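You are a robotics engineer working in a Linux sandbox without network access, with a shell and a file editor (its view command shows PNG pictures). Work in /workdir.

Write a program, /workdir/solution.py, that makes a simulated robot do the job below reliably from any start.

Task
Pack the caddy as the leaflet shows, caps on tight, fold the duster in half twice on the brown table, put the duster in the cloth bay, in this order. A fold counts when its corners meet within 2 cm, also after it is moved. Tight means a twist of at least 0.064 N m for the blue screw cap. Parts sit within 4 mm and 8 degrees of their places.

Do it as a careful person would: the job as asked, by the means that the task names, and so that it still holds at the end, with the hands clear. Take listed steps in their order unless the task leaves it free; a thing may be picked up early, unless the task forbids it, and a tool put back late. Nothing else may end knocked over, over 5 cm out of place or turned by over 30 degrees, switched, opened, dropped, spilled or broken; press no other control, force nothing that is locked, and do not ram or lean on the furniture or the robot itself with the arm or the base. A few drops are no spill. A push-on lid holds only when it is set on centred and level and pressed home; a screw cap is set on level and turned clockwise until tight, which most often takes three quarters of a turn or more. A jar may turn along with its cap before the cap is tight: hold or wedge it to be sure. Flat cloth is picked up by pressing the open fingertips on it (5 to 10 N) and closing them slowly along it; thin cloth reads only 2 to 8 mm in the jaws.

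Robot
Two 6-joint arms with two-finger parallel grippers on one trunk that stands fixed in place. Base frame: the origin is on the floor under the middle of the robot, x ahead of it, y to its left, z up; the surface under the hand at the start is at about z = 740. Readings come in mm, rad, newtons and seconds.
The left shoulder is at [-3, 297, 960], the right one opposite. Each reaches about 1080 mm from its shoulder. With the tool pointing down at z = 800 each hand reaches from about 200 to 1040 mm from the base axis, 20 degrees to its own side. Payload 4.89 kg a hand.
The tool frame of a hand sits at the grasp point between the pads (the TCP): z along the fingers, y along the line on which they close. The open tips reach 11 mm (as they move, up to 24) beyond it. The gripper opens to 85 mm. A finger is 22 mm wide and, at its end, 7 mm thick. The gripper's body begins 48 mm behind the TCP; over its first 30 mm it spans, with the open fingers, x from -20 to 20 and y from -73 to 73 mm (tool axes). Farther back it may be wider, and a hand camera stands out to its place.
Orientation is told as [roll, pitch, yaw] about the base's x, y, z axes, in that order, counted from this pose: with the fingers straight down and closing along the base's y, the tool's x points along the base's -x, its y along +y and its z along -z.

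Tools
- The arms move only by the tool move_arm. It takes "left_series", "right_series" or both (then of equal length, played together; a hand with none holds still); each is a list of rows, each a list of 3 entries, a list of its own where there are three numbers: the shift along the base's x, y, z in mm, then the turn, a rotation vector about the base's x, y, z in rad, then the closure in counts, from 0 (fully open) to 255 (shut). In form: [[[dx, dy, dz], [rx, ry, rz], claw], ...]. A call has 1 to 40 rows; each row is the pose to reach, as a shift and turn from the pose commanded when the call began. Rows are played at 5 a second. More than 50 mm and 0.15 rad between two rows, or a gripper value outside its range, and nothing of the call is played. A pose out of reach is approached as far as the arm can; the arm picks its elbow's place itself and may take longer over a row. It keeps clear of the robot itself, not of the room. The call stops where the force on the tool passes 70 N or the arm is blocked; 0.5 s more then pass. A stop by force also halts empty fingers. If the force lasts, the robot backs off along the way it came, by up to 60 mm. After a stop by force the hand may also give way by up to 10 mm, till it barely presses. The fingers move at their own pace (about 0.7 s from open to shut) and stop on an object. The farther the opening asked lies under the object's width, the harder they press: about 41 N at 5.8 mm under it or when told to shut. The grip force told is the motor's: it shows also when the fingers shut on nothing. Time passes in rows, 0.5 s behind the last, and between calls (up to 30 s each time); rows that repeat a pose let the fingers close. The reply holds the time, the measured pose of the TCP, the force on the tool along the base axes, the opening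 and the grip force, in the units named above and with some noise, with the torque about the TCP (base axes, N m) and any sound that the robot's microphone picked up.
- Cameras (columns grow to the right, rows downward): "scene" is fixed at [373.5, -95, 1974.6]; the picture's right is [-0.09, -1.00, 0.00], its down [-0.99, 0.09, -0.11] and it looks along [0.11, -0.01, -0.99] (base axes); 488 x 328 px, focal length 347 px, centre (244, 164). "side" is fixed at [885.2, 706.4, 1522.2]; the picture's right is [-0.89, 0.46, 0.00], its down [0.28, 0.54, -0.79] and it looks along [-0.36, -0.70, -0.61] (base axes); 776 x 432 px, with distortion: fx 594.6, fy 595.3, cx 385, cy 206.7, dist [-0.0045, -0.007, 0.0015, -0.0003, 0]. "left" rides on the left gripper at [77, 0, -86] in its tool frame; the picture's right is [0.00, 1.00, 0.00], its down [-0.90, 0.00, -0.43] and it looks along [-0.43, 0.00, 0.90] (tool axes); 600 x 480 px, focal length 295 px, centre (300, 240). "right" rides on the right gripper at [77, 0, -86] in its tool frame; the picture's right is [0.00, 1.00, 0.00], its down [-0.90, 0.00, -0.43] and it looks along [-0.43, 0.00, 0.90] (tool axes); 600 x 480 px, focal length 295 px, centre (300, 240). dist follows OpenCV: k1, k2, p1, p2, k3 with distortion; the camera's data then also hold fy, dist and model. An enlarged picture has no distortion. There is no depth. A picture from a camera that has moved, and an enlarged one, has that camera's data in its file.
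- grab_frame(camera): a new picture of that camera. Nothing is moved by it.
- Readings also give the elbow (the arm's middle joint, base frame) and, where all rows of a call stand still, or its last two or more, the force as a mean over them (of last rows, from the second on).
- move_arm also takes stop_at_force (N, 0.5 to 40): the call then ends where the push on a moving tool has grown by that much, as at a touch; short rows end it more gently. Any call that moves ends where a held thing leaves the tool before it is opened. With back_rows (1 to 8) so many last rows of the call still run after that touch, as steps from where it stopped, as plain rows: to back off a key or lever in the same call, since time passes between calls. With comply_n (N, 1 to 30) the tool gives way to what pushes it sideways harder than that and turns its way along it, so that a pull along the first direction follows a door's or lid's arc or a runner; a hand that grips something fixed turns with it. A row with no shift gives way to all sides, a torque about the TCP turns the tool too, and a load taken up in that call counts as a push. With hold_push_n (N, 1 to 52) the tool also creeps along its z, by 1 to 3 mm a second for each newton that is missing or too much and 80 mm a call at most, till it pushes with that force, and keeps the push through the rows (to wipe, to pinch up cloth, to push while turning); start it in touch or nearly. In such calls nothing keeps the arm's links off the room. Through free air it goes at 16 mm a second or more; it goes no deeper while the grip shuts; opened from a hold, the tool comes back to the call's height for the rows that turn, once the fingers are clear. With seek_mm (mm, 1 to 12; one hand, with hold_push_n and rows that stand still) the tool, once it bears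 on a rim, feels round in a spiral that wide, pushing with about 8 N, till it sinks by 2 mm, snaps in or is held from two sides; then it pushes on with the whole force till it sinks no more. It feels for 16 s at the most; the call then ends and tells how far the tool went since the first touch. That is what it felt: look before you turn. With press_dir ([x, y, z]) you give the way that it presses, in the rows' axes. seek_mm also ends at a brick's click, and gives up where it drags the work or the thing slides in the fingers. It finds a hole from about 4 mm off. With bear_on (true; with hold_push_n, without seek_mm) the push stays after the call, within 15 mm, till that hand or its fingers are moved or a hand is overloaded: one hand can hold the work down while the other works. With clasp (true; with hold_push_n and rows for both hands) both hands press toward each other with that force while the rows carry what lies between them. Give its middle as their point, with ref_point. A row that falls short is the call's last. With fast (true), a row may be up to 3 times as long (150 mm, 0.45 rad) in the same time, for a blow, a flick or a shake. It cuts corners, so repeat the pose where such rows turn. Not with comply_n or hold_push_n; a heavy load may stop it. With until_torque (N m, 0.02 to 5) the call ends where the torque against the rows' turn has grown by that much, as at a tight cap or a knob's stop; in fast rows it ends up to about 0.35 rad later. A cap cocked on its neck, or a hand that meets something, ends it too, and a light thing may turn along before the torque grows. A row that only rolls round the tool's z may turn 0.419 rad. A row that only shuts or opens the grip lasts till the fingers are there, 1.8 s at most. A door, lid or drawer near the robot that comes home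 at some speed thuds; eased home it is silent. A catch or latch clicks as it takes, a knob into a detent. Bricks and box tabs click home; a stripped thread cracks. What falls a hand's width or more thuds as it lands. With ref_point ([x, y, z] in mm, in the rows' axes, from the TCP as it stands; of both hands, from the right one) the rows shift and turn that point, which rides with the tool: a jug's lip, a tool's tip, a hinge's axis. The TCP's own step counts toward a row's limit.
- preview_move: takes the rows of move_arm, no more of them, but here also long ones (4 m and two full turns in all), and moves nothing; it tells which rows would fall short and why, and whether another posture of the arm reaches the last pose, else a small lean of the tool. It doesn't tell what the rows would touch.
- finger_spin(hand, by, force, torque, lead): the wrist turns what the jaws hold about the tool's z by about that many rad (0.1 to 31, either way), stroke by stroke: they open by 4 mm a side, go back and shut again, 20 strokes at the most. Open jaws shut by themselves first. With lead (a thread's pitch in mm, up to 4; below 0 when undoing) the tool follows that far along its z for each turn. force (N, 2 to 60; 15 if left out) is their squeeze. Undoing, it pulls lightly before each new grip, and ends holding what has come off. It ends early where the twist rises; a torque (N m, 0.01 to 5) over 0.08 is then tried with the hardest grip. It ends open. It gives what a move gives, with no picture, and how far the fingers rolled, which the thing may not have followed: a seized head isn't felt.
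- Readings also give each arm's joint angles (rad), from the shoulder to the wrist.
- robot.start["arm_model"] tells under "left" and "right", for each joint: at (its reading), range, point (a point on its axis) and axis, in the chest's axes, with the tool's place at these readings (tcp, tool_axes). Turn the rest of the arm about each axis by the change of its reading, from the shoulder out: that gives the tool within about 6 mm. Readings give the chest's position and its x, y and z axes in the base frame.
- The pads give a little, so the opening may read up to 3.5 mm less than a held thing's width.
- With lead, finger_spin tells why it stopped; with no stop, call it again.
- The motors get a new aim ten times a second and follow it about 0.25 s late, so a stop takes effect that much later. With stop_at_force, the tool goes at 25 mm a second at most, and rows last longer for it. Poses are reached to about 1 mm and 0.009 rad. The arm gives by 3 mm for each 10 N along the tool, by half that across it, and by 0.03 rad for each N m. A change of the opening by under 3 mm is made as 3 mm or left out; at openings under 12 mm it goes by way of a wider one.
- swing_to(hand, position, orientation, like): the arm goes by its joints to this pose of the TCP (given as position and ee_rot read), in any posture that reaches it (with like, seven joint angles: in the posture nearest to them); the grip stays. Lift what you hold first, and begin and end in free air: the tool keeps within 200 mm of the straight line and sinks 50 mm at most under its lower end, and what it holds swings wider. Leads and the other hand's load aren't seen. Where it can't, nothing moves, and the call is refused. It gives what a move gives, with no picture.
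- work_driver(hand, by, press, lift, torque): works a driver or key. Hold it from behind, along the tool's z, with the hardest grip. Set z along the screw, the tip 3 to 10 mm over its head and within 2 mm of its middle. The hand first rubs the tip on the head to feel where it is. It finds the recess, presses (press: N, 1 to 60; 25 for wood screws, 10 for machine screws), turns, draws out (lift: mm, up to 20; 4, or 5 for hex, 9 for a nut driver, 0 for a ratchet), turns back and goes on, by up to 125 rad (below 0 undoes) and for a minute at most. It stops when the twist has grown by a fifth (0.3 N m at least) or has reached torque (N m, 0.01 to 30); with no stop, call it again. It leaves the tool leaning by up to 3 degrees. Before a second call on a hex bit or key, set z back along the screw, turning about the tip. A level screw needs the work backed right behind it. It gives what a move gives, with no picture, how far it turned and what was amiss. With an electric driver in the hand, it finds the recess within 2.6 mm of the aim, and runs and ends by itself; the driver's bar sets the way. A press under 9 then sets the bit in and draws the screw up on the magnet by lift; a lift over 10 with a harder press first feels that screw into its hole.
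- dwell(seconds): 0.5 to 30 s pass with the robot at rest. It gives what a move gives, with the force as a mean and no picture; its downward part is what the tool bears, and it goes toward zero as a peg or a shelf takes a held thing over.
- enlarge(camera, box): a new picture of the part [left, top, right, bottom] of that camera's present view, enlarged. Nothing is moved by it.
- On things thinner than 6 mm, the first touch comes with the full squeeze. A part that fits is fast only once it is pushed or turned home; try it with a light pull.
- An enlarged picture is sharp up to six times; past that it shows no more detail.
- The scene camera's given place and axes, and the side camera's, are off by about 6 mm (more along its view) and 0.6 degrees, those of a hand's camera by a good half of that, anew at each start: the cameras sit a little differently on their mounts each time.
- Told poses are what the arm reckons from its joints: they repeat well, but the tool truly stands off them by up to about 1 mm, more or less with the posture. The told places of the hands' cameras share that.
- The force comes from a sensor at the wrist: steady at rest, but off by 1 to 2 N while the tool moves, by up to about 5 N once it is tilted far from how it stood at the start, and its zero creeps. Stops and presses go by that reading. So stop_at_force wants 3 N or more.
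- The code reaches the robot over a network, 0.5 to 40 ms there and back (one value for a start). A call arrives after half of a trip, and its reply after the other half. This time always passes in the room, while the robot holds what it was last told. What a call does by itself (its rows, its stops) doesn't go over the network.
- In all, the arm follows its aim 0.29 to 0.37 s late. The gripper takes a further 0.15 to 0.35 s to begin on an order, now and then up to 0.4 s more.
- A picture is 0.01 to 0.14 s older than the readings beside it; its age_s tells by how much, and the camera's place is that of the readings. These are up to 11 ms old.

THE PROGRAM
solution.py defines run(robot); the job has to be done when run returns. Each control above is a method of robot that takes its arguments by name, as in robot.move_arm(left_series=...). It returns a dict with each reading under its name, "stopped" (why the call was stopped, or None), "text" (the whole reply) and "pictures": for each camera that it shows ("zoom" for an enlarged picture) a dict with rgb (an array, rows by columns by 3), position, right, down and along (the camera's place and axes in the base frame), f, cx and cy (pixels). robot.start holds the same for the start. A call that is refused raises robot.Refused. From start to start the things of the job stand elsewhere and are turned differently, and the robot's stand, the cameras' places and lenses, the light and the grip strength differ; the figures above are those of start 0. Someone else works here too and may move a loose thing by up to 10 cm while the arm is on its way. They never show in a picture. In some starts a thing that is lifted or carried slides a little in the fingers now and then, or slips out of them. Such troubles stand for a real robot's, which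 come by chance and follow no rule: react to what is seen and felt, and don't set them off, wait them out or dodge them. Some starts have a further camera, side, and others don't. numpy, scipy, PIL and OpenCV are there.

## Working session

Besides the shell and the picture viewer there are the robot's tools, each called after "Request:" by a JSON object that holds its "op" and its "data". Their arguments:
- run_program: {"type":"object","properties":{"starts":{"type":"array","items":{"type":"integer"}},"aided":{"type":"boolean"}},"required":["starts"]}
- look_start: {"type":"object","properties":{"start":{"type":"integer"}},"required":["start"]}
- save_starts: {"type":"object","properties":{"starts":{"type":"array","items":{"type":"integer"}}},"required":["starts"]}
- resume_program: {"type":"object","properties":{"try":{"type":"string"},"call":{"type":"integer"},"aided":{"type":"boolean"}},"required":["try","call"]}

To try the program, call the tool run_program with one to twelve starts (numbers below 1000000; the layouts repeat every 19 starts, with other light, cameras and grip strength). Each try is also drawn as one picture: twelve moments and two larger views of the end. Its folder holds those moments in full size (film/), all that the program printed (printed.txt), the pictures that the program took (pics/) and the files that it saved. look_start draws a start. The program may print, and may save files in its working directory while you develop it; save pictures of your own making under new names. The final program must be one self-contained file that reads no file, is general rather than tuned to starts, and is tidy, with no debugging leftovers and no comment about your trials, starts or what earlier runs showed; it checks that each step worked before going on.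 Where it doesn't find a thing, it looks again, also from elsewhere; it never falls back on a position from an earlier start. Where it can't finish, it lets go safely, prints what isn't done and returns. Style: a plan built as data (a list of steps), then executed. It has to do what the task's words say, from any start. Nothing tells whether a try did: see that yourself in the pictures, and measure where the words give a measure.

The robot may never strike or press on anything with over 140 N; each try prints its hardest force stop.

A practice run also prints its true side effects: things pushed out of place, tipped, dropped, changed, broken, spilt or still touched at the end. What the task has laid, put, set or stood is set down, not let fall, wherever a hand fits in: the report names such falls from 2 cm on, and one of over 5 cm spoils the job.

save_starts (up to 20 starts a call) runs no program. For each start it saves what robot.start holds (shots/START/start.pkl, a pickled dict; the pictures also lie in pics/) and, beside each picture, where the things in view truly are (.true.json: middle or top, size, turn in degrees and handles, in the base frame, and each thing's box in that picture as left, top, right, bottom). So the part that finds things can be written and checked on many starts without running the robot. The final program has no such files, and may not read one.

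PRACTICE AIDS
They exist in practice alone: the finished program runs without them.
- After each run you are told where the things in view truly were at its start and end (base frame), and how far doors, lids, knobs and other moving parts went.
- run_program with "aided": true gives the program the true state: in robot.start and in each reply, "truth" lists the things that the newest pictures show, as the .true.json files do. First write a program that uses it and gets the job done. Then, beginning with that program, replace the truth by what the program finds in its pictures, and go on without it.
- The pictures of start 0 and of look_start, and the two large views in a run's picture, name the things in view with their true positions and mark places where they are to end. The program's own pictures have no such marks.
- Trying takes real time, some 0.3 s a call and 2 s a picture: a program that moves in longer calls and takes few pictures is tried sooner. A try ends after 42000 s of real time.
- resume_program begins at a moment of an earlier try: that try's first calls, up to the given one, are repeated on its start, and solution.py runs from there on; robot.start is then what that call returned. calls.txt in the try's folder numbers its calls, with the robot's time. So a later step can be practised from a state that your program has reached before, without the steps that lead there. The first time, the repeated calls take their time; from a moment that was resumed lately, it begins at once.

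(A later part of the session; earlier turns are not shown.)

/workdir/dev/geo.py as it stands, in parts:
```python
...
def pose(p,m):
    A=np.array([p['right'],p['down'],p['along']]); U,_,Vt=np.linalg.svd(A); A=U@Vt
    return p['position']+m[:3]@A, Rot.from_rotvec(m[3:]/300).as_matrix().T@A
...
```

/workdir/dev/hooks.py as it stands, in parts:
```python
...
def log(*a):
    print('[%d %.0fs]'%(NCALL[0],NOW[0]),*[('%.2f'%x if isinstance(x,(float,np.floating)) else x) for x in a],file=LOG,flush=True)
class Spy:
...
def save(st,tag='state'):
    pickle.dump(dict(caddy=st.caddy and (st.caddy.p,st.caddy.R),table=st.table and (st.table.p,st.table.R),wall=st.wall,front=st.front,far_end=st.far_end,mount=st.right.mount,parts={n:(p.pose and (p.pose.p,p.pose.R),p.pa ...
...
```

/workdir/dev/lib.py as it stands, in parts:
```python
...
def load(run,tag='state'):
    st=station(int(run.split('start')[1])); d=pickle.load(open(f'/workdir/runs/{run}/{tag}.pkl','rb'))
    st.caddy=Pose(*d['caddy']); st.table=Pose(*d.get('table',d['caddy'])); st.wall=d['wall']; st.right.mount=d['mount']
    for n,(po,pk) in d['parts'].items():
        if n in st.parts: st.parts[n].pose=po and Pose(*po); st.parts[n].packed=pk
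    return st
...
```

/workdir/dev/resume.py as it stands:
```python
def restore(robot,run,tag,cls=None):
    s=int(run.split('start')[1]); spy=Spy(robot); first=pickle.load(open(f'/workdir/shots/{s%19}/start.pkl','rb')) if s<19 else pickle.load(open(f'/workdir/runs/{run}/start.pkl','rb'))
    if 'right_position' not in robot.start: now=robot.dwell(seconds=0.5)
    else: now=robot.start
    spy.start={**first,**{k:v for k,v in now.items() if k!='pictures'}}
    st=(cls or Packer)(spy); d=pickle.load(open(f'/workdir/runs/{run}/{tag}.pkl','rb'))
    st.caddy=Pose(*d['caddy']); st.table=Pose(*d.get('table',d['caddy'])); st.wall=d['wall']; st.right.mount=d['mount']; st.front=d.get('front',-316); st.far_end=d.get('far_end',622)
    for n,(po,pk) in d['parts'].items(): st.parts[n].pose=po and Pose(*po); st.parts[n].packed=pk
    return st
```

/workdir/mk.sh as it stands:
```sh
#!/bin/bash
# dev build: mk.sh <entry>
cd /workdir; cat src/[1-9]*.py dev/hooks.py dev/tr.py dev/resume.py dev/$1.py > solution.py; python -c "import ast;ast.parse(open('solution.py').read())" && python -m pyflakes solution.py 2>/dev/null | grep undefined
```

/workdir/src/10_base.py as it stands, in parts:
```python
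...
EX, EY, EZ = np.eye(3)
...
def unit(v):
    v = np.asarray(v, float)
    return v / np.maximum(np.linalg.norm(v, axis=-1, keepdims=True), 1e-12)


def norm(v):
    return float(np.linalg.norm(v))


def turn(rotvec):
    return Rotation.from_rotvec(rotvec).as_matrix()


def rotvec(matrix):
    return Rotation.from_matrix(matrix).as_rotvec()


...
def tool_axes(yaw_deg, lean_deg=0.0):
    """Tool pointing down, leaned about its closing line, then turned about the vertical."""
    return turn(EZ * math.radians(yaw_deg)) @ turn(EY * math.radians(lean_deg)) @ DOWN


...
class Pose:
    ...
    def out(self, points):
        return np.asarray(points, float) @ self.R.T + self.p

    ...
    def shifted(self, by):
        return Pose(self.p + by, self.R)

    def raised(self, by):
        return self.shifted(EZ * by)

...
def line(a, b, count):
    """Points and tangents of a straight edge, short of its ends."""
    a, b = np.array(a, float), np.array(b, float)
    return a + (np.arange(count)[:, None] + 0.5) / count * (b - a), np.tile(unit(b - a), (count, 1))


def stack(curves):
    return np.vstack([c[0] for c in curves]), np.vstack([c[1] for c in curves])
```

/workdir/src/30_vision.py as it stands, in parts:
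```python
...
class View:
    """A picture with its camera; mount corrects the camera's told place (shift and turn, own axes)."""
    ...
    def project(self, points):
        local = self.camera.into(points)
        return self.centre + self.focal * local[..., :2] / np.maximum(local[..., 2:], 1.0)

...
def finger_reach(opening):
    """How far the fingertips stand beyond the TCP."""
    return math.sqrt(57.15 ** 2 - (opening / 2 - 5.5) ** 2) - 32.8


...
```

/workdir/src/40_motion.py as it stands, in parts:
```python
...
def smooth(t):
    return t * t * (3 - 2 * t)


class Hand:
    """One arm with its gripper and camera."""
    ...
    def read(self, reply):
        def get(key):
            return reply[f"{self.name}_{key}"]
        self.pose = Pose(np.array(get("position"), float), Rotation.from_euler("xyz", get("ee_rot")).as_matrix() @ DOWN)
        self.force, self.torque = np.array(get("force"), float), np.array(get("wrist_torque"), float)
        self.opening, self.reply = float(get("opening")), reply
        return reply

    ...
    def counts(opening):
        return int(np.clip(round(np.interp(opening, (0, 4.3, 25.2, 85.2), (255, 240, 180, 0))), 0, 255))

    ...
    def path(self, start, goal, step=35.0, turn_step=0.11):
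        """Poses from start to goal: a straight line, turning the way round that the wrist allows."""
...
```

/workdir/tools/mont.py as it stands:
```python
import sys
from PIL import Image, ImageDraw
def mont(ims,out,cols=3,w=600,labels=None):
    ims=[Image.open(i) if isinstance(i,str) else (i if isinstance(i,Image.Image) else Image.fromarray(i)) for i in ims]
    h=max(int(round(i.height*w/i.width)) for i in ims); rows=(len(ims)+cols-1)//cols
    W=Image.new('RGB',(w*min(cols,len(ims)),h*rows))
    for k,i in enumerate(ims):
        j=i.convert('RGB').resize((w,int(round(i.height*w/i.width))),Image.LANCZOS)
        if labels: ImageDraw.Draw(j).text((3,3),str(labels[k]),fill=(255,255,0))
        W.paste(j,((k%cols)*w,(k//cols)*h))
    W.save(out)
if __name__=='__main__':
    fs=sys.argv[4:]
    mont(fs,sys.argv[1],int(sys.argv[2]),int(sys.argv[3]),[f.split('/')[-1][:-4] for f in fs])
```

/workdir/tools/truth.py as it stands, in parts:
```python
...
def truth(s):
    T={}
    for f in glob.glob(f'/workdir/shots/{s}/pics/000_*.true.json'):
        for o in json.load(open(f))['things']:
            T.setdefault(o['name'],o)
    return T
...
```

View /workdir/view/a.png

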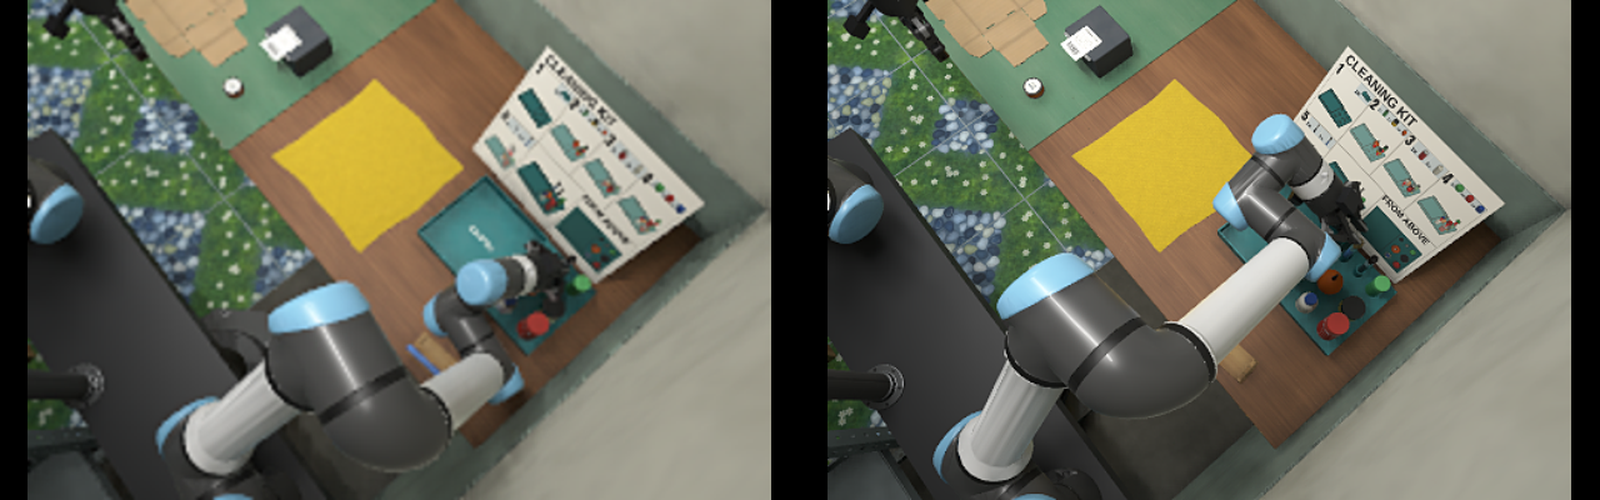

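```bash
cd /workdir; cat > dev/cl.py <<'E'

# ---- cloth experiment helpers
from PIL import Image
def both(L,R,lp,rp,**o):
    while lp:
        r=L.robot.move_arm(left_series=L.rows(lp[:40]),right_series=R.rows(rp[:40]),**o); L.read(r); R.read(r); lp,rp=lp[40:],rp[40:]
        if r['stopped']: break
    return r
def lin(a,b,n): return [Pose(a.p+s*(b.p-a.p),turn(s*rotvec(b.R@a.R.T))@a.R) for s in smooth(np.arange(1,n+1)/n)]
def go2(L,R,a,b,rest=1,step=35,**o):
    n=max(len(L.path(L.pose,a,step)),len(R.path(R.pose,b,step)))
    return both(L,R,lin(L.pose,a,n)+[a]*rest,lin(R.pose,b,n)+[b]*rest,**o)
SH=[0]
def snap(rb,cam,pts=None,tag='',m=60):
    p=rb.grab_frame(camera=cam)['pictures'][cam]
    if pts is not None:
        v=View(p); px=v.project(np.array(pts,float)); d=np.linalg.norm(np.mean(pts,0)-v.eye); k=m*v.focal[0]/d
        lo=np.maximum(px.min(0)-k,0); hi=np.minimum(px.max(0)+k,(v.width,v.height))
        p=rb.enlarge(camera=cam,box=[int(x) for x in (*lo,*hi)])['pictures']['zoom']
    SH[0]+=1; Image.fromarray(p['rgb']).save('s%02d_%s_%s.png'%(SH[0],cam,tag)); return p
def corners(): return np.array(TRUE['duster']['own_corners'])
def state(tag,L=None,R=None):
    d=TRUE['duster']; log(tag,d['own_corners'],'open',d['lies_open'],'top',d['top_z'],*([] if L is None else ['L',L.pose.p,L.force,L.opening,'R',R.pose.p,R.force,R.opening]))
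E
cat > dev/d1.py <<'E'
exec(open('/workdir/dev/cl.py').read())
def run(robot):
    rb=Spy(robot); L,R=Hand(rb,'left'),Hand(rb,'right'); c=corners()  # NL, NR, FR, FL
    state('start')
    mid=c.mean(0); ex=unit((c[2]+c[3]-c[0]-c[1])*(1,1,0)); ey=np.cross(EZ,ex); yaw=math.degrees(math.atan2(ex[1],ex[0]))
    W=36
    pl=c[3]-ex*22-ey*32; pr=c[2]-ex*22+ey*32; pl[2]=pr[2]=740+finger_reach(W)
    A=Pose(pl,tool_axes(yaw)); B=Pose(pr,tool_axes(yaw))
    L.claw=R.claw=L.counts(W)
    go2(L,R,A.raised(200),B.raised(200)); snap(rb,'right',None,'a'); snap(rb,'left',None,'a')
    go2(L,R,A.raised(8),B.raised(8),rest=2)
    snap(rb,'right',[pr-EZ*20],'b',50)
    both(L,R,[L.pose]*10,[R.pose]*10,hold_push_n=7); state('pressed',L,R)
    snap(rb,'right',[pr-EZ*20],'c',50)
    rows=[[[0,0,0],[0,0,0],int(k)] for k in np.r_[np.linspace(L.claw,255,12),255,255]]
    r=rb.move_arm(left_series=rows,right_series=rows,hold_push_n=7); L.read(r); R.read(r); L.claw=R.claw=255
    snap(rb,'right',[pr-EZ*20],'d',50); snap(rb,'left',[pl-EZ*20],'d',50); state('closed',L,R)
    go2(L,R,L.pose.raised(40)  .shifted(-ex*10),R.pose.raised(40).shifted(-ex*10),step=12)
    snap(rb,'right',[pr+EZ*20],'e',60); snap(rb,'side',c,'e'); state('lifted',L,R)
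    a,b=L.pose,R.pose; D=323-44
    ts=np.linspace(0,1,24)[1:]
    def arc(h,p0,t):
        s=10+(D-10)*smooth(t); z=40+(95-40)*math.sin(math.pi*t)-25*t
        return Pose(p0+EZ*z-ex*s,h.R)
    both(L,R,[arc(a,pl,t) for t in ts[:12]],[arc(b,pr,t) for t in ts[:12]]); snap(rb,'side',c,'f'); state('mid',L,R)
    both(L,R,[arc(a,pl,t) for t in ts[12:]],[arc(b,pr,t) for t in ts[12:]]); snap(rb,'side',c,'g'); snap(rb,'right',None,'g'); state('end',L,R)
    L.claw=R.claw=L.counts(30); both(L,R,[L.pose]*6,[R.pose]*6); 
    go2(L,R,L.pose.raised(150),R.pose.raised(150)); snap(rb,'side',c,'h'); snap(rb,'right',None,'h');snap(rb,'left',None,'h'); state('released',L,R)
E
./mk.sh d1
```

```text
(no output)
```

Request:
{"op": "run_program", "data": {"starts": [0], "aided": true}}

```text
start 0: the program ran to its end; ended at 32 s after 32 calls; force stops 0; side effects: none; picture: runs/013_start0/film.png
truly, at the start (base frame, mm): dropper bottle middle [524.0, -175.0, 785.0], turned 159.0 degrees; red spray can middle [521.0, -246.0, 793.0], turned -53.0 degrees; dust blower middle [550.0, -386.0, 796.0], turned -77.0 degrees; polish jar middle [549.0, -483.0, 764.0], turned -93.0 degrees; swab tube middle [526.0, -563.0, 778.0], turned -131.0 degrees; soft dusting brush middle [442.0, -434.0, 759.0], turned -2.0 degrees; stiff flux brush middle [478.0, -435.0, 759.0], turned -2.0 degrees; blue screw cap middle [465.0, -153.0, 750.0], turned -114.0 degrees; red snap cap middle [433.0, -266.0, 755.0], turned -157.0 degrees; green push cap middle [587.0, -145.0, 748.0], turned 104.0 degrees; duster middle [630.0, 72.0, 741.0], its own corners [[440.0, 213.0, 742.0], [489.0, -107.0, 741.0], [809.0, -63.0, 741.0], [760.0, 256.0, 741.0]], 100% lying open; brown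 table top [744.0, -170.0, 740.0], turned -90.0 degrees; cloth bay top [709.0, -283.0, 746.0], turned -90.0 degrees; brush rest middle [461.0, -420.0, 749.0], turned -92.0 degrees; teal caddy middle [709.0, -360.0, 766.0], turned -90.0 degrees; label middle [652.0, 375.0, 815.0], turned -90.0 degrees
truly, at the end (base frame, mm): dropper bottle middle [524.0, -175.0, 785.0], turned 159.0 degrees; red spray can middle [521.0, -246.0, 793.0], turned -53.0 degrees; dust blower middle [550.0, -386.0, 796.0], turned -77.0 degrees; polish jar middle [549.0, -483.0, 764.0], turned -93.0 degrees; swab tube middle [526.0, -563.0, 778.0], turned -131.0 degrees; soft dusting brush middle [442.0, -434.0, 759.0], turned -2.0 degrees; stiff flux brush middle [478.0, -435.0, 759.0], turned -2.0 degrees; blue screw cap middle [465.0, -153.0, 750.0], turned -114.0 degrees; red snap cap middle [433.0, -266.0, 755.0], turned -157.0 degrees; green push cap middle [587.0, -145.0, 748.0], turned 104.0 degrees; duster middle [518.0, 57.0, 744.0], its own corners [[444.0, 214.0, 742.0], [494.0, -106.0, 741.0], [529.0, -68.0, 744.0], [488.0, 190.0, 743.0]], 45% lying open; brown table top [744.0, -170.0, 740.0], turned -90.0 degrees; cloth bay top [709.0, -283.0, 746.0], turned -90.0 degrees; wire reel middle [504.0, 395.0, 750.0], turned -90.0 degrees; label middle [652.0, 375.0, 815.0], turned -90.0 degrees; label feeder middle [695.0, 375.0, 777.0], turned -90.0 degrees
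```

```bash
cd /workdir; cat runs/013_start0/log.txt; python tools/mont.py view/a.png 4 480 runs/013_start0/s*.png
```

```text
[0 0s] start [[440.0, 213.0, 742.0], [489.0, -107.0, 741.0], [809.0, -63.0, 741.0], [760.0, 256.0, 741.0]] open 1.00 top 743.00
[7 11s]     move_arm {'hold_push_n': 7} ->   [783.3 -34.3 764.6] F [-1.8 -0.6  7.3] Tz 0.00 w 36.40
[7 11s] pressed [[440.0, 213.0, 742.0], [489.0, -107.0, 741.0], [809.0, -63.0, 741.0], [760.0, 256.0, 741.0]] open 1.00 top 742.00 L [743.5 221.1 764.6] [-1.5  0.8  7.1] 36.40 R [783.3 -34.3 764.6] [-1.8 -0.6  7.3] 36.40
[10 16s]     move_arm {'hold_push_n': 7} ->   [782.7 -29.5 765.8] F [-0.1 11.6  6. ] Tz -0.04 w 2.40
[14 16s] closed [[444.0, 214.0, 741.0], [495.0, -106.0, 741.0], [807.0, -41.0, 741.0], [762.0, 234.0, 741.0]] open 0.97 top 754.00 L [743.3 216.6 765.8] [  1.6 -11.2   7.3] 2.40 R [782.7 -29.5 765.8] [-0.1 11.6  6. ] 2.40
[19 18s] lifted [[444.0, 214.0, 742.0], [494.0, -106.0, 741.0], [795.0, -33.0, 763.0], [751.0, 231.0, 768.0]] open 0.94 top 790.00 L [733.2 215.4 802.6] [  2.2 -12.3  -0.4] 2.40 R [772.1 -31.1 801.6] [-1.6 12.  -0.7] 2.40
[22 22s] mid [[444.0, 214.0, 742.0], [494.0, -106.0, 741.0], [654.0, -52.0, 807.0], [609.0, 213.0, 809.0]] open 0.53 top 833.00 L [590.5 199.2 844.5] [  3.2 -21.4  -0.2] 2.90 R [630.7 -52.  845. ] [-3.2 21.1  0.2] 2.40
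[26 25s] end [[444.0, 214.0, 742.0], [494.0, -106.0, 741.0], [529.0, -71.0, 743.0], [486.0, 196.0, 744.0]] open 0.44 top 767.00 L [467.  182.2 779.5] [  4.4 -25.3   0.3] 2.90 R [505.7 -71.1 779.2] [-3.9 25.   0.3] 2.40
[32 31s] released [[444.0, 214.0, 742.0], [494.0, -106.0, 741.0], [529.0, -68.0, 744.0], [488.0, 190.0, 743.0]] open 0.45 top 768.00 L [465.5 190.  927.6] [ 0.3  0.1 -0.4] 29.20 R [507.4 -78.8 927.2] [ 0.5  0.2 -0.1] 29.20
```

View /workdir/view/a.png

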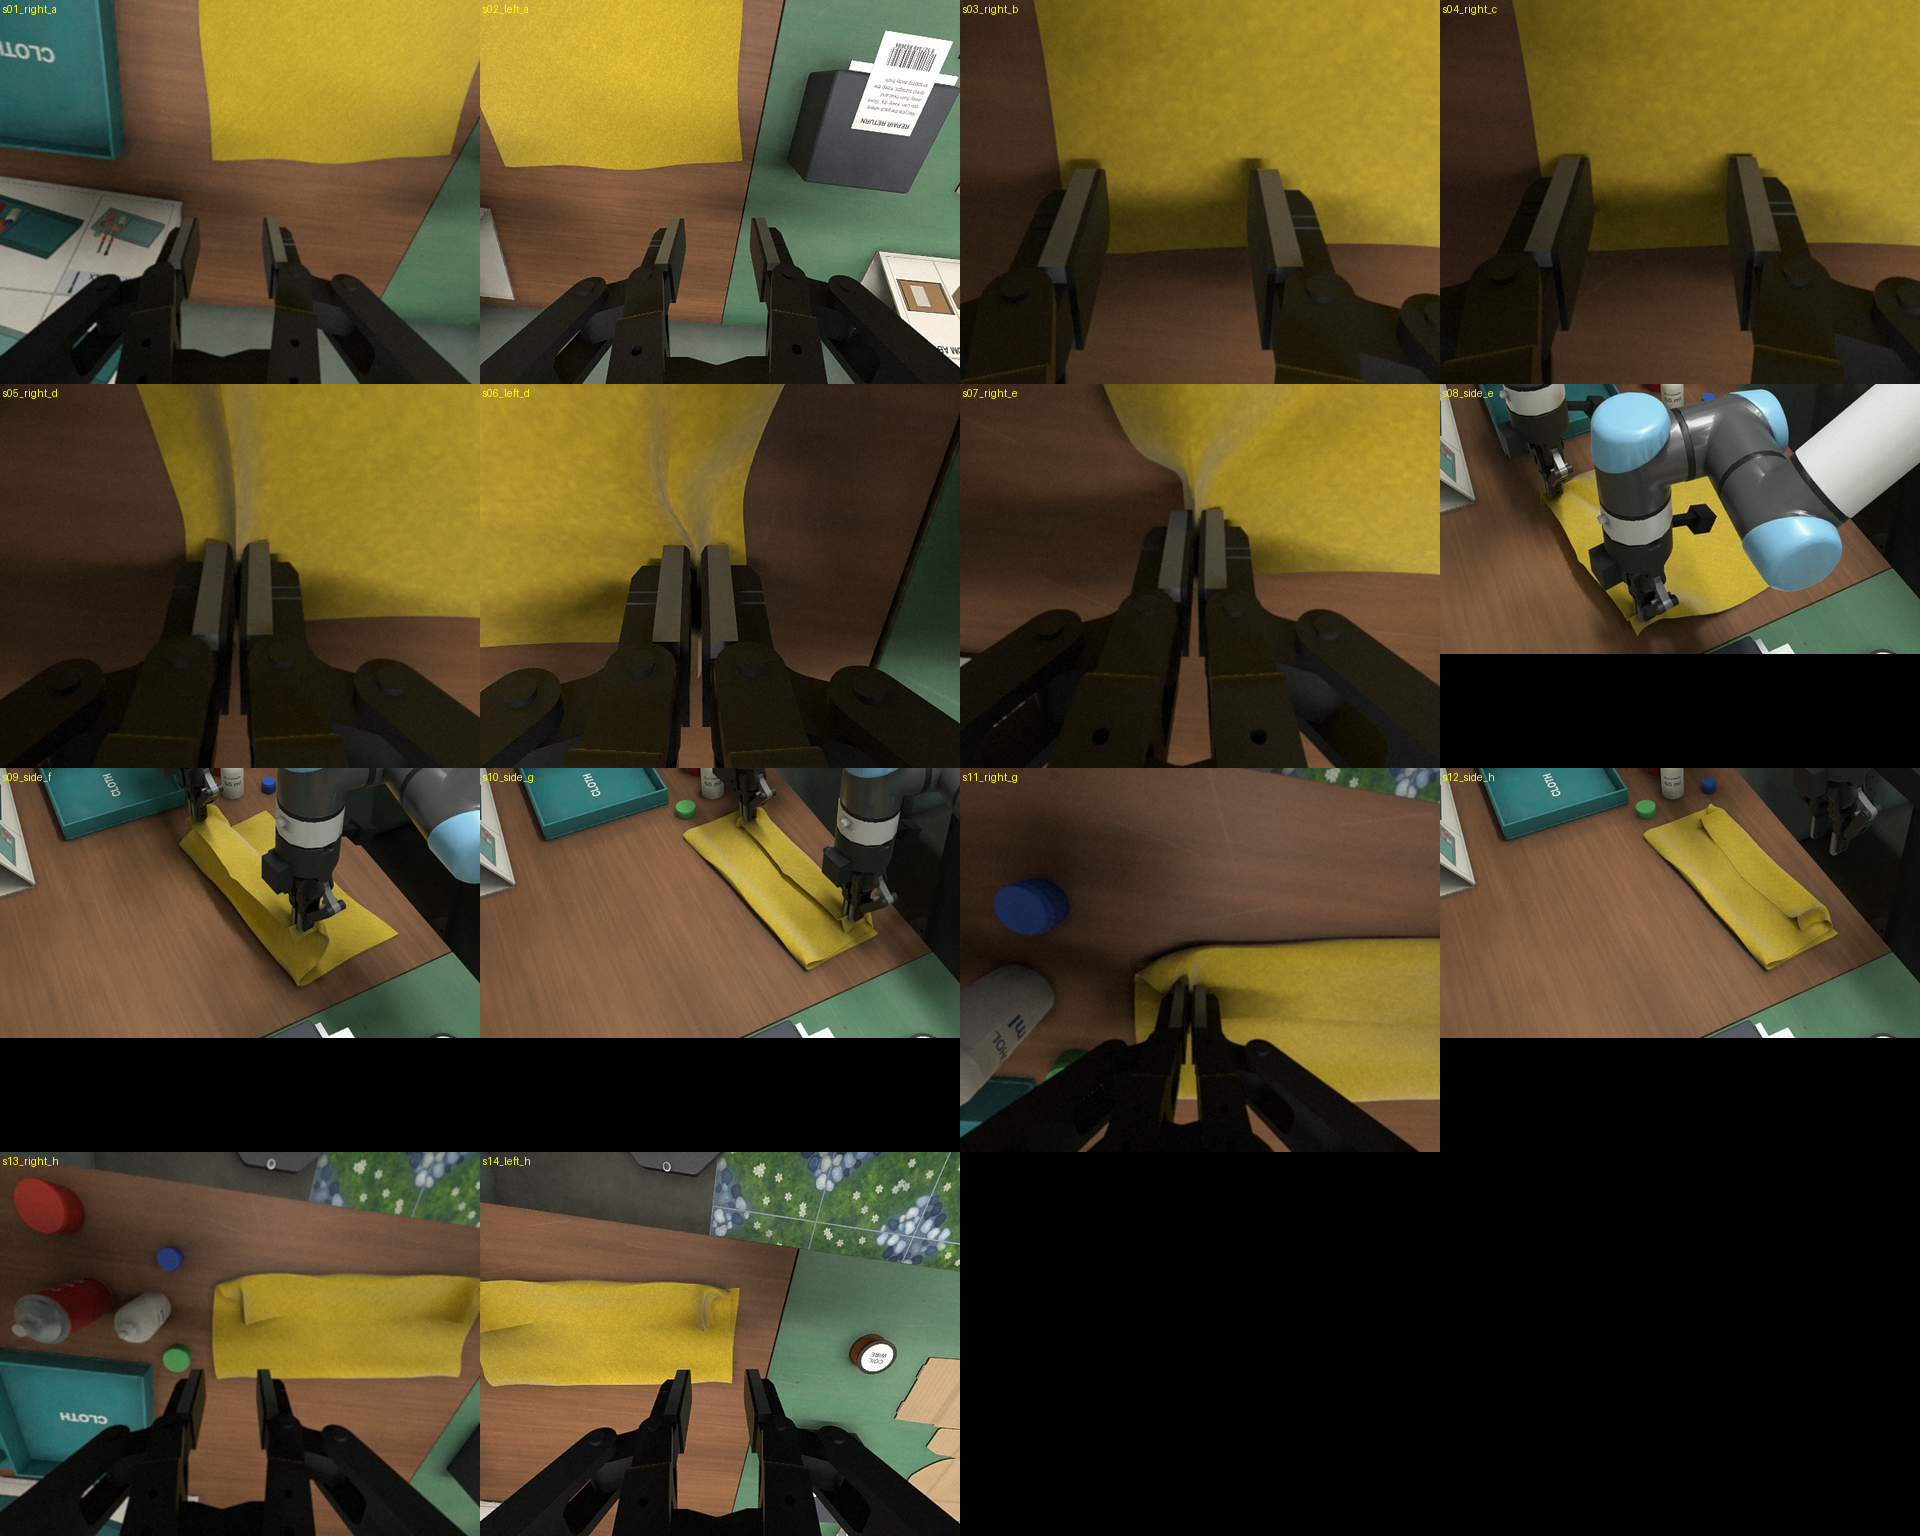

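```bash
cd /workdir; cat > dev/d0b.py <<'E'
exec(open('/workdir/dev/lib.py').read())
ims=[]
for s in range(19):
    T=truth(s); st=pickle.load(open(f'/workdir/shots/{s}/start.pkl','rb')); tb=T['brown table']['top']
    F=Pose(np.array([tb[0]-35,tb[1]-190,740.]))
    v=View(st['pictures']['scene'])
    us=np.arange(380,-330,-2.); vs=np.arange(700,100,-2.)
    P=F.out(np.stack(np.broadcast_arrays(us[:,None],vs,0.),-1)); px=v.project(P)-.5
    im=cv2.remap(v.rgb,px.astype(np.float32),None,cv2.INTER_CUBIC)
    for u in (100,200): cv2.line(im,(0,(380-u)//2),(300,(380-u)//2),(0,255,255),1)
    cv2.line(im,((700-300)//2,0),((700-300)//2,400),(0,255,255),1)
    ims.append(im)
mont(ims,'/workdir/view/a.png',7,280,list(range(19)))
E
python dev/d0b.py
```

```text
(no output)
```

View /workdir/view/a.png

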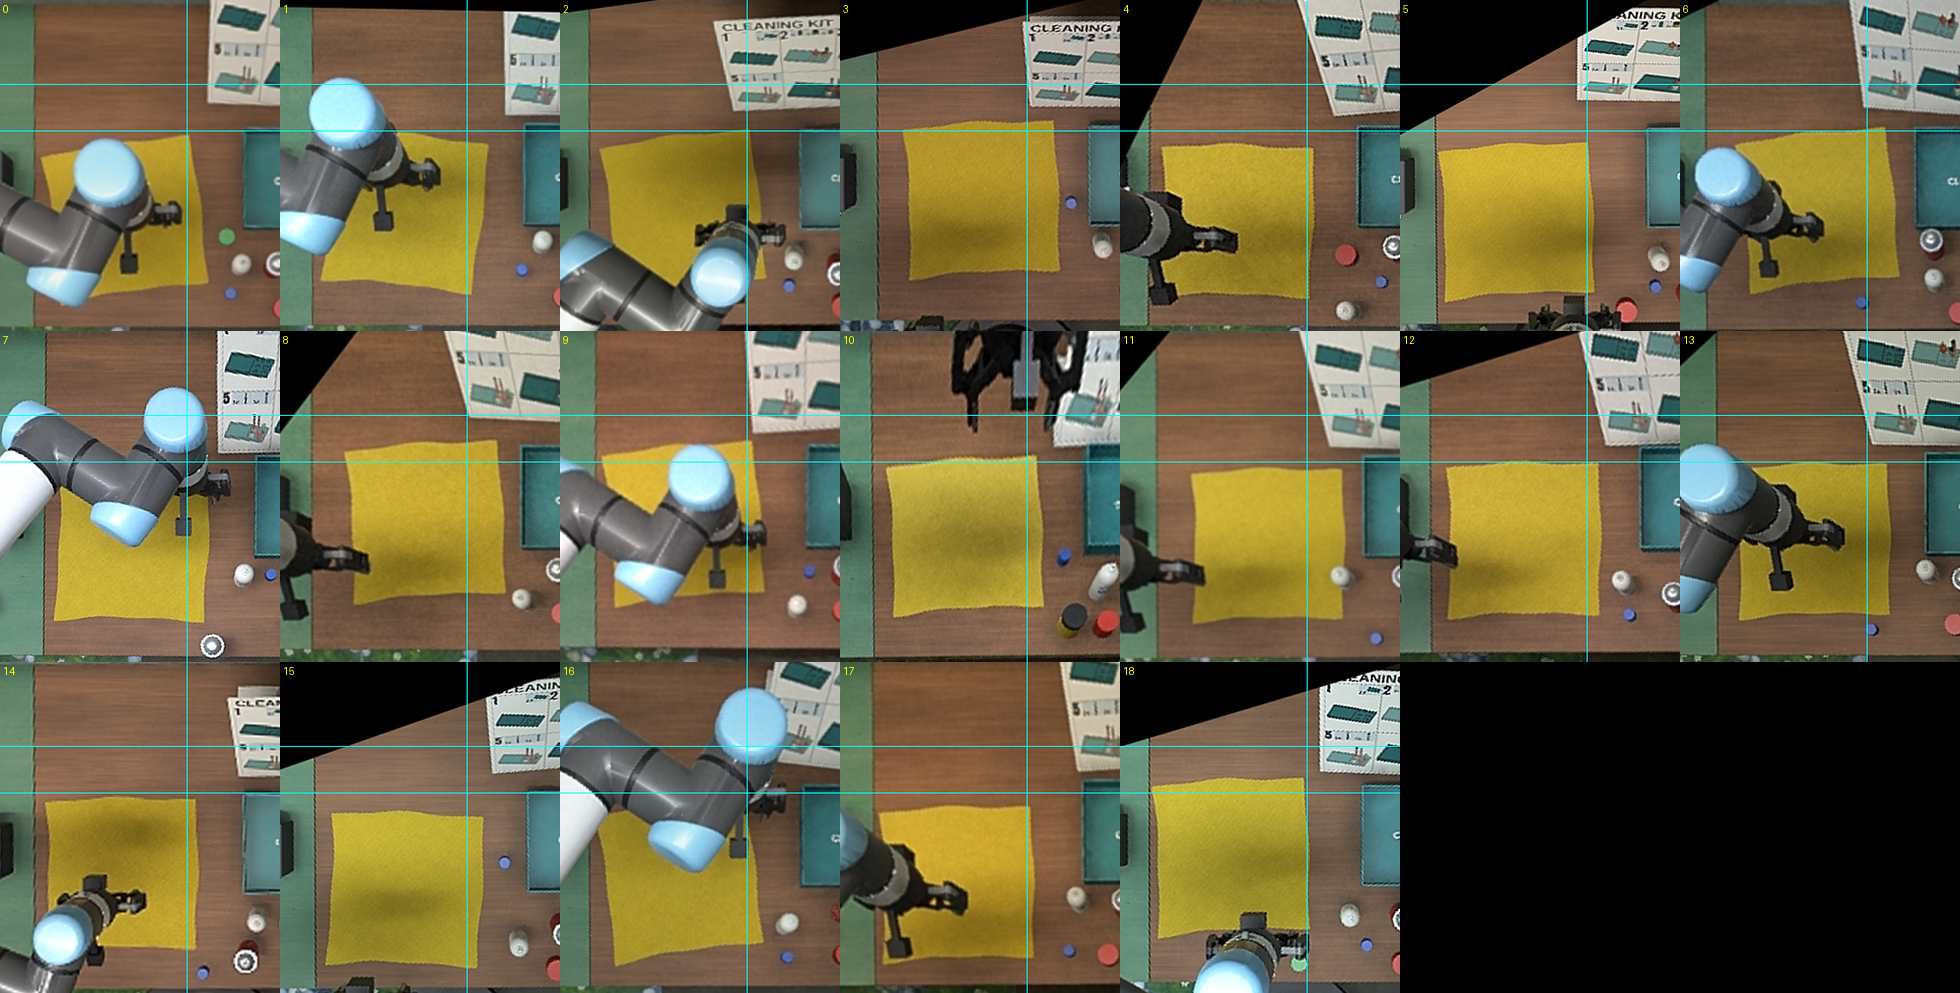

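```bash
cd /workdir; cat > dev/d2.py <<'E'
exec(open('/workdir/dev/cl.py').read())
#          W, e(outer face beyond edge), lat, lean0, lean1, zend
VAR={ 665:(30,3,14,0,35,10), 529:(30,-7,14,0,35,10), 585:(20,2,14,0,0,8), 563:(44,10,14,0,35,10)}
def run(robot):
    rb=Spy(robot); L,R=Hand(rb,'left'),Hand(rb,'right'); c=corners()  # NL, NR, FR, FL
    W,e,lat,l0,l1,zend=VAR[min(VAR,key=lambda k:abs(k-c[:,0].mean()))]; log('VAR',W,e,lat,l0,l1,zend)
    state('start')
    ex=unit((c[2]+c[3]-c[0]-c[1])*(1,1,0)); ey=np.cross(EZ,ex); yaw=math.degrees(math.atan2(ex[1],ex[0]))
    pl=c[3]+ex*(e-W/2)-ey*lat; pr=c[2]+ex*(e-W/2)+ey*lat; pl[2]=pr[2]=740
    def tool(p,side,lean,w):
        Rm=turn(-ey*math.radians(lean))@tool_axes(yaw+90*side); return Pose(p-Rm[:,2]*finger_reach(w),Rm)
    A=tool(pl,-1,l0,W); B=tool(pr,1,l0,W)
    L.claw=R.claw=L.counts(W)
    go2(L,R,L.pose.raised(1100-L.pose.p[2]),R.pose.raised(1100-R.pose.p[2]),step=45,rest=0)
    go2(L,R,A.raised(300),B.raised(300),step=45,rest=0)
    go2(L,R,A.raised(8),B.raised(8),rest=2)
    both(L,R,[L.pose]*6,[R.pose]*6,hold_push_n=7); state('pressed',L,R)
    snap(rb,'right',[pr],'c',60)
    rows=[[[0,0,0],[0,0,0],int(k)] for k in np.r_[np.linspace(L.claw,255,10),255,255]]
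    r=rb.move_arm(left_series=rows,right_series=rows,hold_push_n=7); L.read(r); R.read(r); L.claw=R.claw=255
    snap(rb,'right',[pr],'d',60); state('closed',L,R)
    D=323+2*e-W-6
    ts=np.linspace(0,1,24)[1:]
    def arc(p0,side,t):
        s=D*smooth(t); z=110*math.sin(math.pi*t)**.9+zend*t
        return tool(p0+EZ*z-ex*s,side,l0+(l1-l0)*smooth(t),2)
    for part,tag in((ts[:5],'e'),(ts[5:16],'f'),(ts[16:],'g')):
        both(L,R,[arc(pl,-1,t) for t in part],[arc(pr,1,t) for t in part]); snap(rb,'right',[R.pose.out(EZ*24)],tag,70); state(tag,L,R)
    L.claw=R.claw=L.counts(24); both(L,R,[L.pose]*6,[R.pose]*6); snap(rb,'right',[R.pose.out(EZ*24)],'h',70); state('open',L,R)
    go2(L,R,L.pose.shifted(-L.pose.axis*90),R.pose.shifted(-R.pose.axis*90)); snap(rb,'right',None,'i');snap(rb,'left',None,'i'); state('released',L,R)
E
./mk.sh d2
```

```text
(no output)
```

Request:
{"op": "run_program", "data": {"starts": [4,7,1,5], "aided": true}}

```text
start 4: the program ran to its end; ended at 35 s after 24 calls; force stops 0; side effects: none; picture: runs/014_start4/film.png
truly, at the start (base frame, mm): dropper bottle middle [474.0, -166.0, 785.0], turned 12.0 degrees; red spray can middle [602.0, -267.0, 793.0], turned -123.0 degrees; dust blower middle [589.0, -367.0, 796.0], turned -97.0 degrees; polish jar middle [593.0, -482.0, 764.0], turned -112.0 degrees; swab tube middle [577.0, -556.0, 778.0], turned -37.0 degrees; soft dusting brush middle [494.0, -460.0, 759.0], turned 0.0 degrees; stiff flux brush middle [530.0, -460.0, 759.0], turned 0.0 degrees; blue screw cap middle [538.0, -230.0, 750.0], turned 104.0 degrees; red snap cap middle [593.0, -157.0, 755.0], turned -96.0 degrees; green push cap middle [526.0, -328.0, 748.0], turned -92.0 degrees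; duster middle [669.0, 82.0, 741.0], its own corners [[504.0, 251.0, 742.0], [503.0, -72.0, 741.0], [826.0, -80.0, 741.0], [827.0, 243.0, 741.0]], 100% lying open; brown table top [794.0, -170.0, 740.0], turned -90.0 degrees; cloth bay top [759.0, -283.0, 746.0], turned -90.0 degrees; brush rest middle [513.0, -445.0, 749.0], turned -90.0 degrees; teal caddy middle [759.0, -360.0, 766.0], turned -90.0 degrees
truly, at the end (base frame, mm): dropper bottle middle [474.0, -166.0, 785.0], turned 12.0 degrees; red spray can middle [602.0, -267.0, 793.0], turned -123.0 degrees; dust blower middle [589.0, -367.0, 796.0], turned -97.0 degrees; polish jar middle [593.0, -482.0, 764.0], turned -112.0 degrees; swab tube middle [577.0, -556.0, 778.0], turned -37.0 degrees; soft dusting brush middle [494.0, -460.0, 759.0], turned 0.0 degrees; stiff flux brush middle [530.0, -460.0, 759.0], turned 0.0 degrees; blue screw cap middle [538.0, -230.0, 750.0], turned 104.0 degrees; red snap cap middle [593.0, -157.0, 755.0], turned -96.0 degrees; green push cap middle [526.0, -328.0, 748.0], turned -92.0 degrees; duster middle [576.0, 85.0, 742.0], its own corners [[518.0, 250.0, 741.0], [520.0, -73.0, 741.0], [481.0, -69.0, 747.0], [501.0, 248.0, 754.0]], 58% lying open; brown table top [794.0, -170.0, 740.0], turned -90.0 degrees; cloth bay top [759.0, -283.0, 746.0], turned -90.0 degrees; wire reel middle [554.0, 395.0, 750.0], turned -90.0 degrees; label middle [702.0, 375.0, 815.0], turned -90.0 degrees; label feeder middle [745.0, 375.0, 777.0], turned -90.0 degrees

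start 7: the program ran to its end; ended at 34 s after 24 calls; force stops 0; side effects: none; picture: runs/014_start7/film.png
truly, at the start (base frame, mm): dropper bottle middle [461.0, -157.0, 785.0], turned -103.0 degrees; red spray can middle [311.0, -93.0, 793.0], turned 116.0 degrees; dust blower middle [427.0, -336.0, 796.0], turned -159.0 degrees; polish jar middle [452.0, -419.0, 764.0], turned -75.0 degrees; swab tube middle [486.0, -579.0, 778.0], turned 178.0 degrees; soft dusting brush middle [340.0, -473.0, 759.0], turned -8.0 degrees; stiff flux brush middle [376.0, -478.0, 759.0], turned -8.0 degrees; blue screw cap middle [468.0, -216.0, 750.0], turned -124.0 degrees; red snap cap middle [345.0, -271.0, 755.0], turned 174.0 degrees; green push cap middle [337.0, -332.0, 748.0], turned 151.0 degrees; duster middle [533.0, 80.0, 741.0], its own corners [[368.0, 249.0, 742.0], [367.0, -74.0, 741.0], [690.0, -82.0, 741.0], [691.0, 241.0, 741.0]], 100% lying open; brown table top [644.0, -170.0, 740.0], turned -90.0 degrees; cloth bay top [609.0, -283.0, 746.0], turned -90.0 degrees; brush rest middle [361.0, -461.0, 749.0], turned -98.0 degrees; teal caddy middle [609.0, -360.0, 766.0], turned -90.0 degrees; cleaning kit leaflet middle [830.0, -310.0, 873.0], turned -89.0 degrees
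truly, at the end (base frame, mm): dropper bottle middle [461.0, -157.0, 785.0], turned -103.0 degrees; red spray can middle [311.0, -93.0, 793.0], turned 116.0 degrees; dust blower middle [427.0, -336.0, 796.0], turned -159.0 degrees; polish jar middle [452.0, -419.0, 764.0], turned -75.0 degrees; swab tube middle [486.0, -579.0, 778.0], turned 178.0 degrees; soft dusting brush middle [340.0, -473.0, 759.0], turned -8.0 degrees; stiff flux brush middle [376.0, -478.0, 759.0], turned -8.0 degrees; blue screw cap middle [468.0, -216.0, 750.0], turned -124.0 degrees; red snap cap middle [345.0, -271.0, 755.0], turned 174.0 degrees; green push cap middle [337.0, -332.0, 748.0], turned 151.0 degrees; duster middle [446.0, 88.0, 744.0], its own corners [[386.0, 254.0, 742.0], [382.0, -69.0, 741.0], [428.0, -62.0, 747.0], [422.0, 237.0, 763.0]], 45% lying open; brown table top [644.0, -170.0, 740.0], turned -90.0 degrees; cloth bay top [609.0, -283.0, 746.0], turned -90.0 degrees; wire reel middle [404.0, 395.0, 750.0], turned -90.0 degrees; label middle [552.0, 375.0, 815.0], turned -90.0 degrees; label feeder middle [595.0, 375.0, 777.0], turned -90.0 degrees

start 1: the program crashed; ended at 28 s after 13 calls; force stops 0; side effects: none; picture: runs/014_start1/film.png
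truly, at the start (base frame, mm): dropper bottle middle [515.0, -220.0, 785.0], turned 104.0 degrees; red spray can middle [499.0, -285.0, 793.0], turned -97.0 degrees; dust blower middle [504.0, -374.0, 796.0], turned -99.0 degrees; polish jar middle [503.0, -467.0, 764.0], turned -89.0 degrees; swab tube middle [515.0, -548.0, 778.0], turned -178.0 degrees; soft dusting brush middle [380.0, -454.0, 759.0], turned 5.0 degrees; stiff flux brush middle [416.0, -451.0, 759.0], turned 5.0 degrees; blue screw cap middle [461.0, -177.0, 750.0], turned -1.0 degrees; red snap cap middle [403.0, -265.0, 755.0], turned -92.0 degrees; green push cap middle [402.0, -334.0, 748.0], turned 150.0 degrees; duster middle [589.0, 70.0, 741.0], its own corners [[439.0, 253.0, 742.0], [410.0, -69.0, 741.0], [731.0, -105.0, 741.0], [760.0, 216.0, 741.0]], 100% lying open; brown table top [694.0, -170.0, 740.0], turned -90.0 degrees; cloth bay top [659.0, -283.0, 746.0], turned -90.0 degrees; brush rest middle [397.0, -438.0, 749.0], turned -85.0 degrees; teal caddy middle [659.0, -360.0, 766.0], turned -90.0 degrees; label middle [602.0, 375.0, 815.0], turned -90.0 degrees
truly, at the end (base frame, mm): dropper bottle middle [515.0, -220.0, 785.0], turned 104.0 degrees; red spray can middle [499.0, -285.0, 793.0], turned -97.0 degrees; dust blower middle [504.0, -374.0, 796.0], turned -99.0 degrees; polish jar middle [503.0, -467.0, 764.0], turned -89.0 degrees; swab tube middle [515.0, -548.0, 778.0], turned -178.0 degrees; soft dusting brush middle [380.0, -454.0, 759.0], turned 5.0 degrees; stiff flux brush middle [416.0, -451.0, 759.0], turned 5.0 degrees; blue screw cap middle [461.0, -177.0, 750.0], turned -1.0 degrees; red snap cap middle [403.0, -265.0, 755.0], turned -92.0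 degrees; green push cap middle [402.0, -334.0, 748.0], turned 150.0 degrees; duster middle [595.0, 69.0, 741.0], its own corners [[445.0, 252.0, 742.0], [416.0, -70.0, 741.0], [737.0, -105.0, 741.0], [765.0, 216.0, 741.0]], 100% lying open; brown table top [694.0, -170.0, 740.0], turned -90.0 degrees; cloth bay top [659.0, -283.0, 746.0], turned -90.0 degrees; label feeder middle [645.0, 375.0, 777.0], turned -90.0 degrees; label middle [602.0, 375.0, 815.0], turned -90.0 degrees; cleaning kit leaflet middle [889.0, -353.0, 873.0], turned -90.0 degrees
Traceback (most recent call last):
  File "solution.py", line 1583, in run
    both(L,R,[arc(pl,-1,t) for t in part],[arc(pr,1,t) for t in part]); snap(rb,'right',[R.pose.out(EZ*24)],tag,70); state(tag,L,R)
    ~~~~^^^^^^^^^^^^^^^^^^^^^^^^^^^^^^^^^^^^^^^^^^^^^^^^^^^^^^^^^^^^^^
  File "<string>", line 6, in both
  File "solution.py", line 1478, in call
    r=getattr(s.r,n)(**k); NCALL[0]+=1; s.note(r)
Refused: row 1 steps farther than a row can; nothing moved

start 5: the program ran to its end; ended at 34 s after 24 calls; force stops 0; side effects: none; picture: runs/014_start5/film.png
truly, at the start (base frame, mm): dropper bottle middle [490.0, -253.0, 785.0], turned -91.0 degrees; red spray can middle [410.0, -316.0, 793.0], turned -112.0 degrees; dust blower middle [463.0, -393.0, 796.0], turned -94.0 degrees; polish jar middle [505.0, -501.0, 764.0], turned -76.0 degrees; swab tube middle [474.0, -586.0, 778.0], turned 179.0 degrees; soft dusting brush middle [390.0, -510.0, 759.0], turned -2.0 degrees; stiff flux brush middle [426.0, -512.0, 759.0], turned -2.0 degrees; blue screw cap middle [426.0, -248.0, 750.0], turned 37.0 degrees; red snap cap middle [378.0, -186.0, 755.0], turned -165.0 degrees; green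 push cap middle [385.0, -390.0, 748.0], turned -117.0 degrees; duster middle [568.0, 45.0, 741.0], its own corners [[392.0, 204.0, 742.0], [411.0, -119.0, 741.0], [733.0, -107.0, 741.0], [715.0, 215.0, 741.0]], 100% lying open; brown table top [694.0, -220.0, 740.0], turned -90.0 degrees; cloth bay top [659.0, -333.0, 746.0], turned -90.0 degrees; brush rest middle [410.0, -496.0, 749.0], turned -92.0 degrees; teal caddy middle [659.0, -410.0, 766.0], turned -90.0 degrees
truly, at the end (base frame, mm): dropper bottle middle [490.0, -253.0, 785.0], turned -91.0 degrees; red spray can middle [410.0, -316.0, 793.0], turned -112.0 degrees; dust blower middle [463.0, -393.0, 796.0], turned -94.0 degrees; polish jar middle [505.0, -501.0, 764.0], turned -76.0 degrees; swab tube middle [474.0, -586.0, 778.0], turned 179.0 degrees; soft dusting brush middle [390.0, -510.0, 759.0], turned -2.0 degrees; stiff flux brush middle [426.0, -512.0, 759.0], turned -2.0 degrees; blue screw cap middle [426.0, -248.0, 750.0], turned 37.0 degrees; red snap cap middle [378.0, -186.0, 755.0], turned -165.0 degrees; green push cap middle [385.0, -390.0, 748.0], turned -117.0 degrees; duster middle [477.0, 42.0, 742.0], its own corners [[413.0, 205.0, 742.0], [429.0, -118.0, 741.0], [394.0, -111.0, 756.0], [392.0, 200.0, 755.0]], 58% lying open; brown table top [694.0, -220.0, 740.0], turned -90.0 degrees; cloth bay top [659.0, -333.0, 746.0], turned -90.0 degrees; wire reel middle [454.0, 345.0, 750.0], turned -90.0 degrees; label middle [602.0, 325.0, 815.0], turned -90.0 degrees; mailer right inner wall middle [506.0, 461.0, 741.0], turned to 0.0 degrees (shut 90.0, open 0.0)
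truly, parts that move: mailer right inner wall turns from 90 (shut) to 0 (open) degrees: 0 at the start, 0 to 0 on the way, 0 at the end
```

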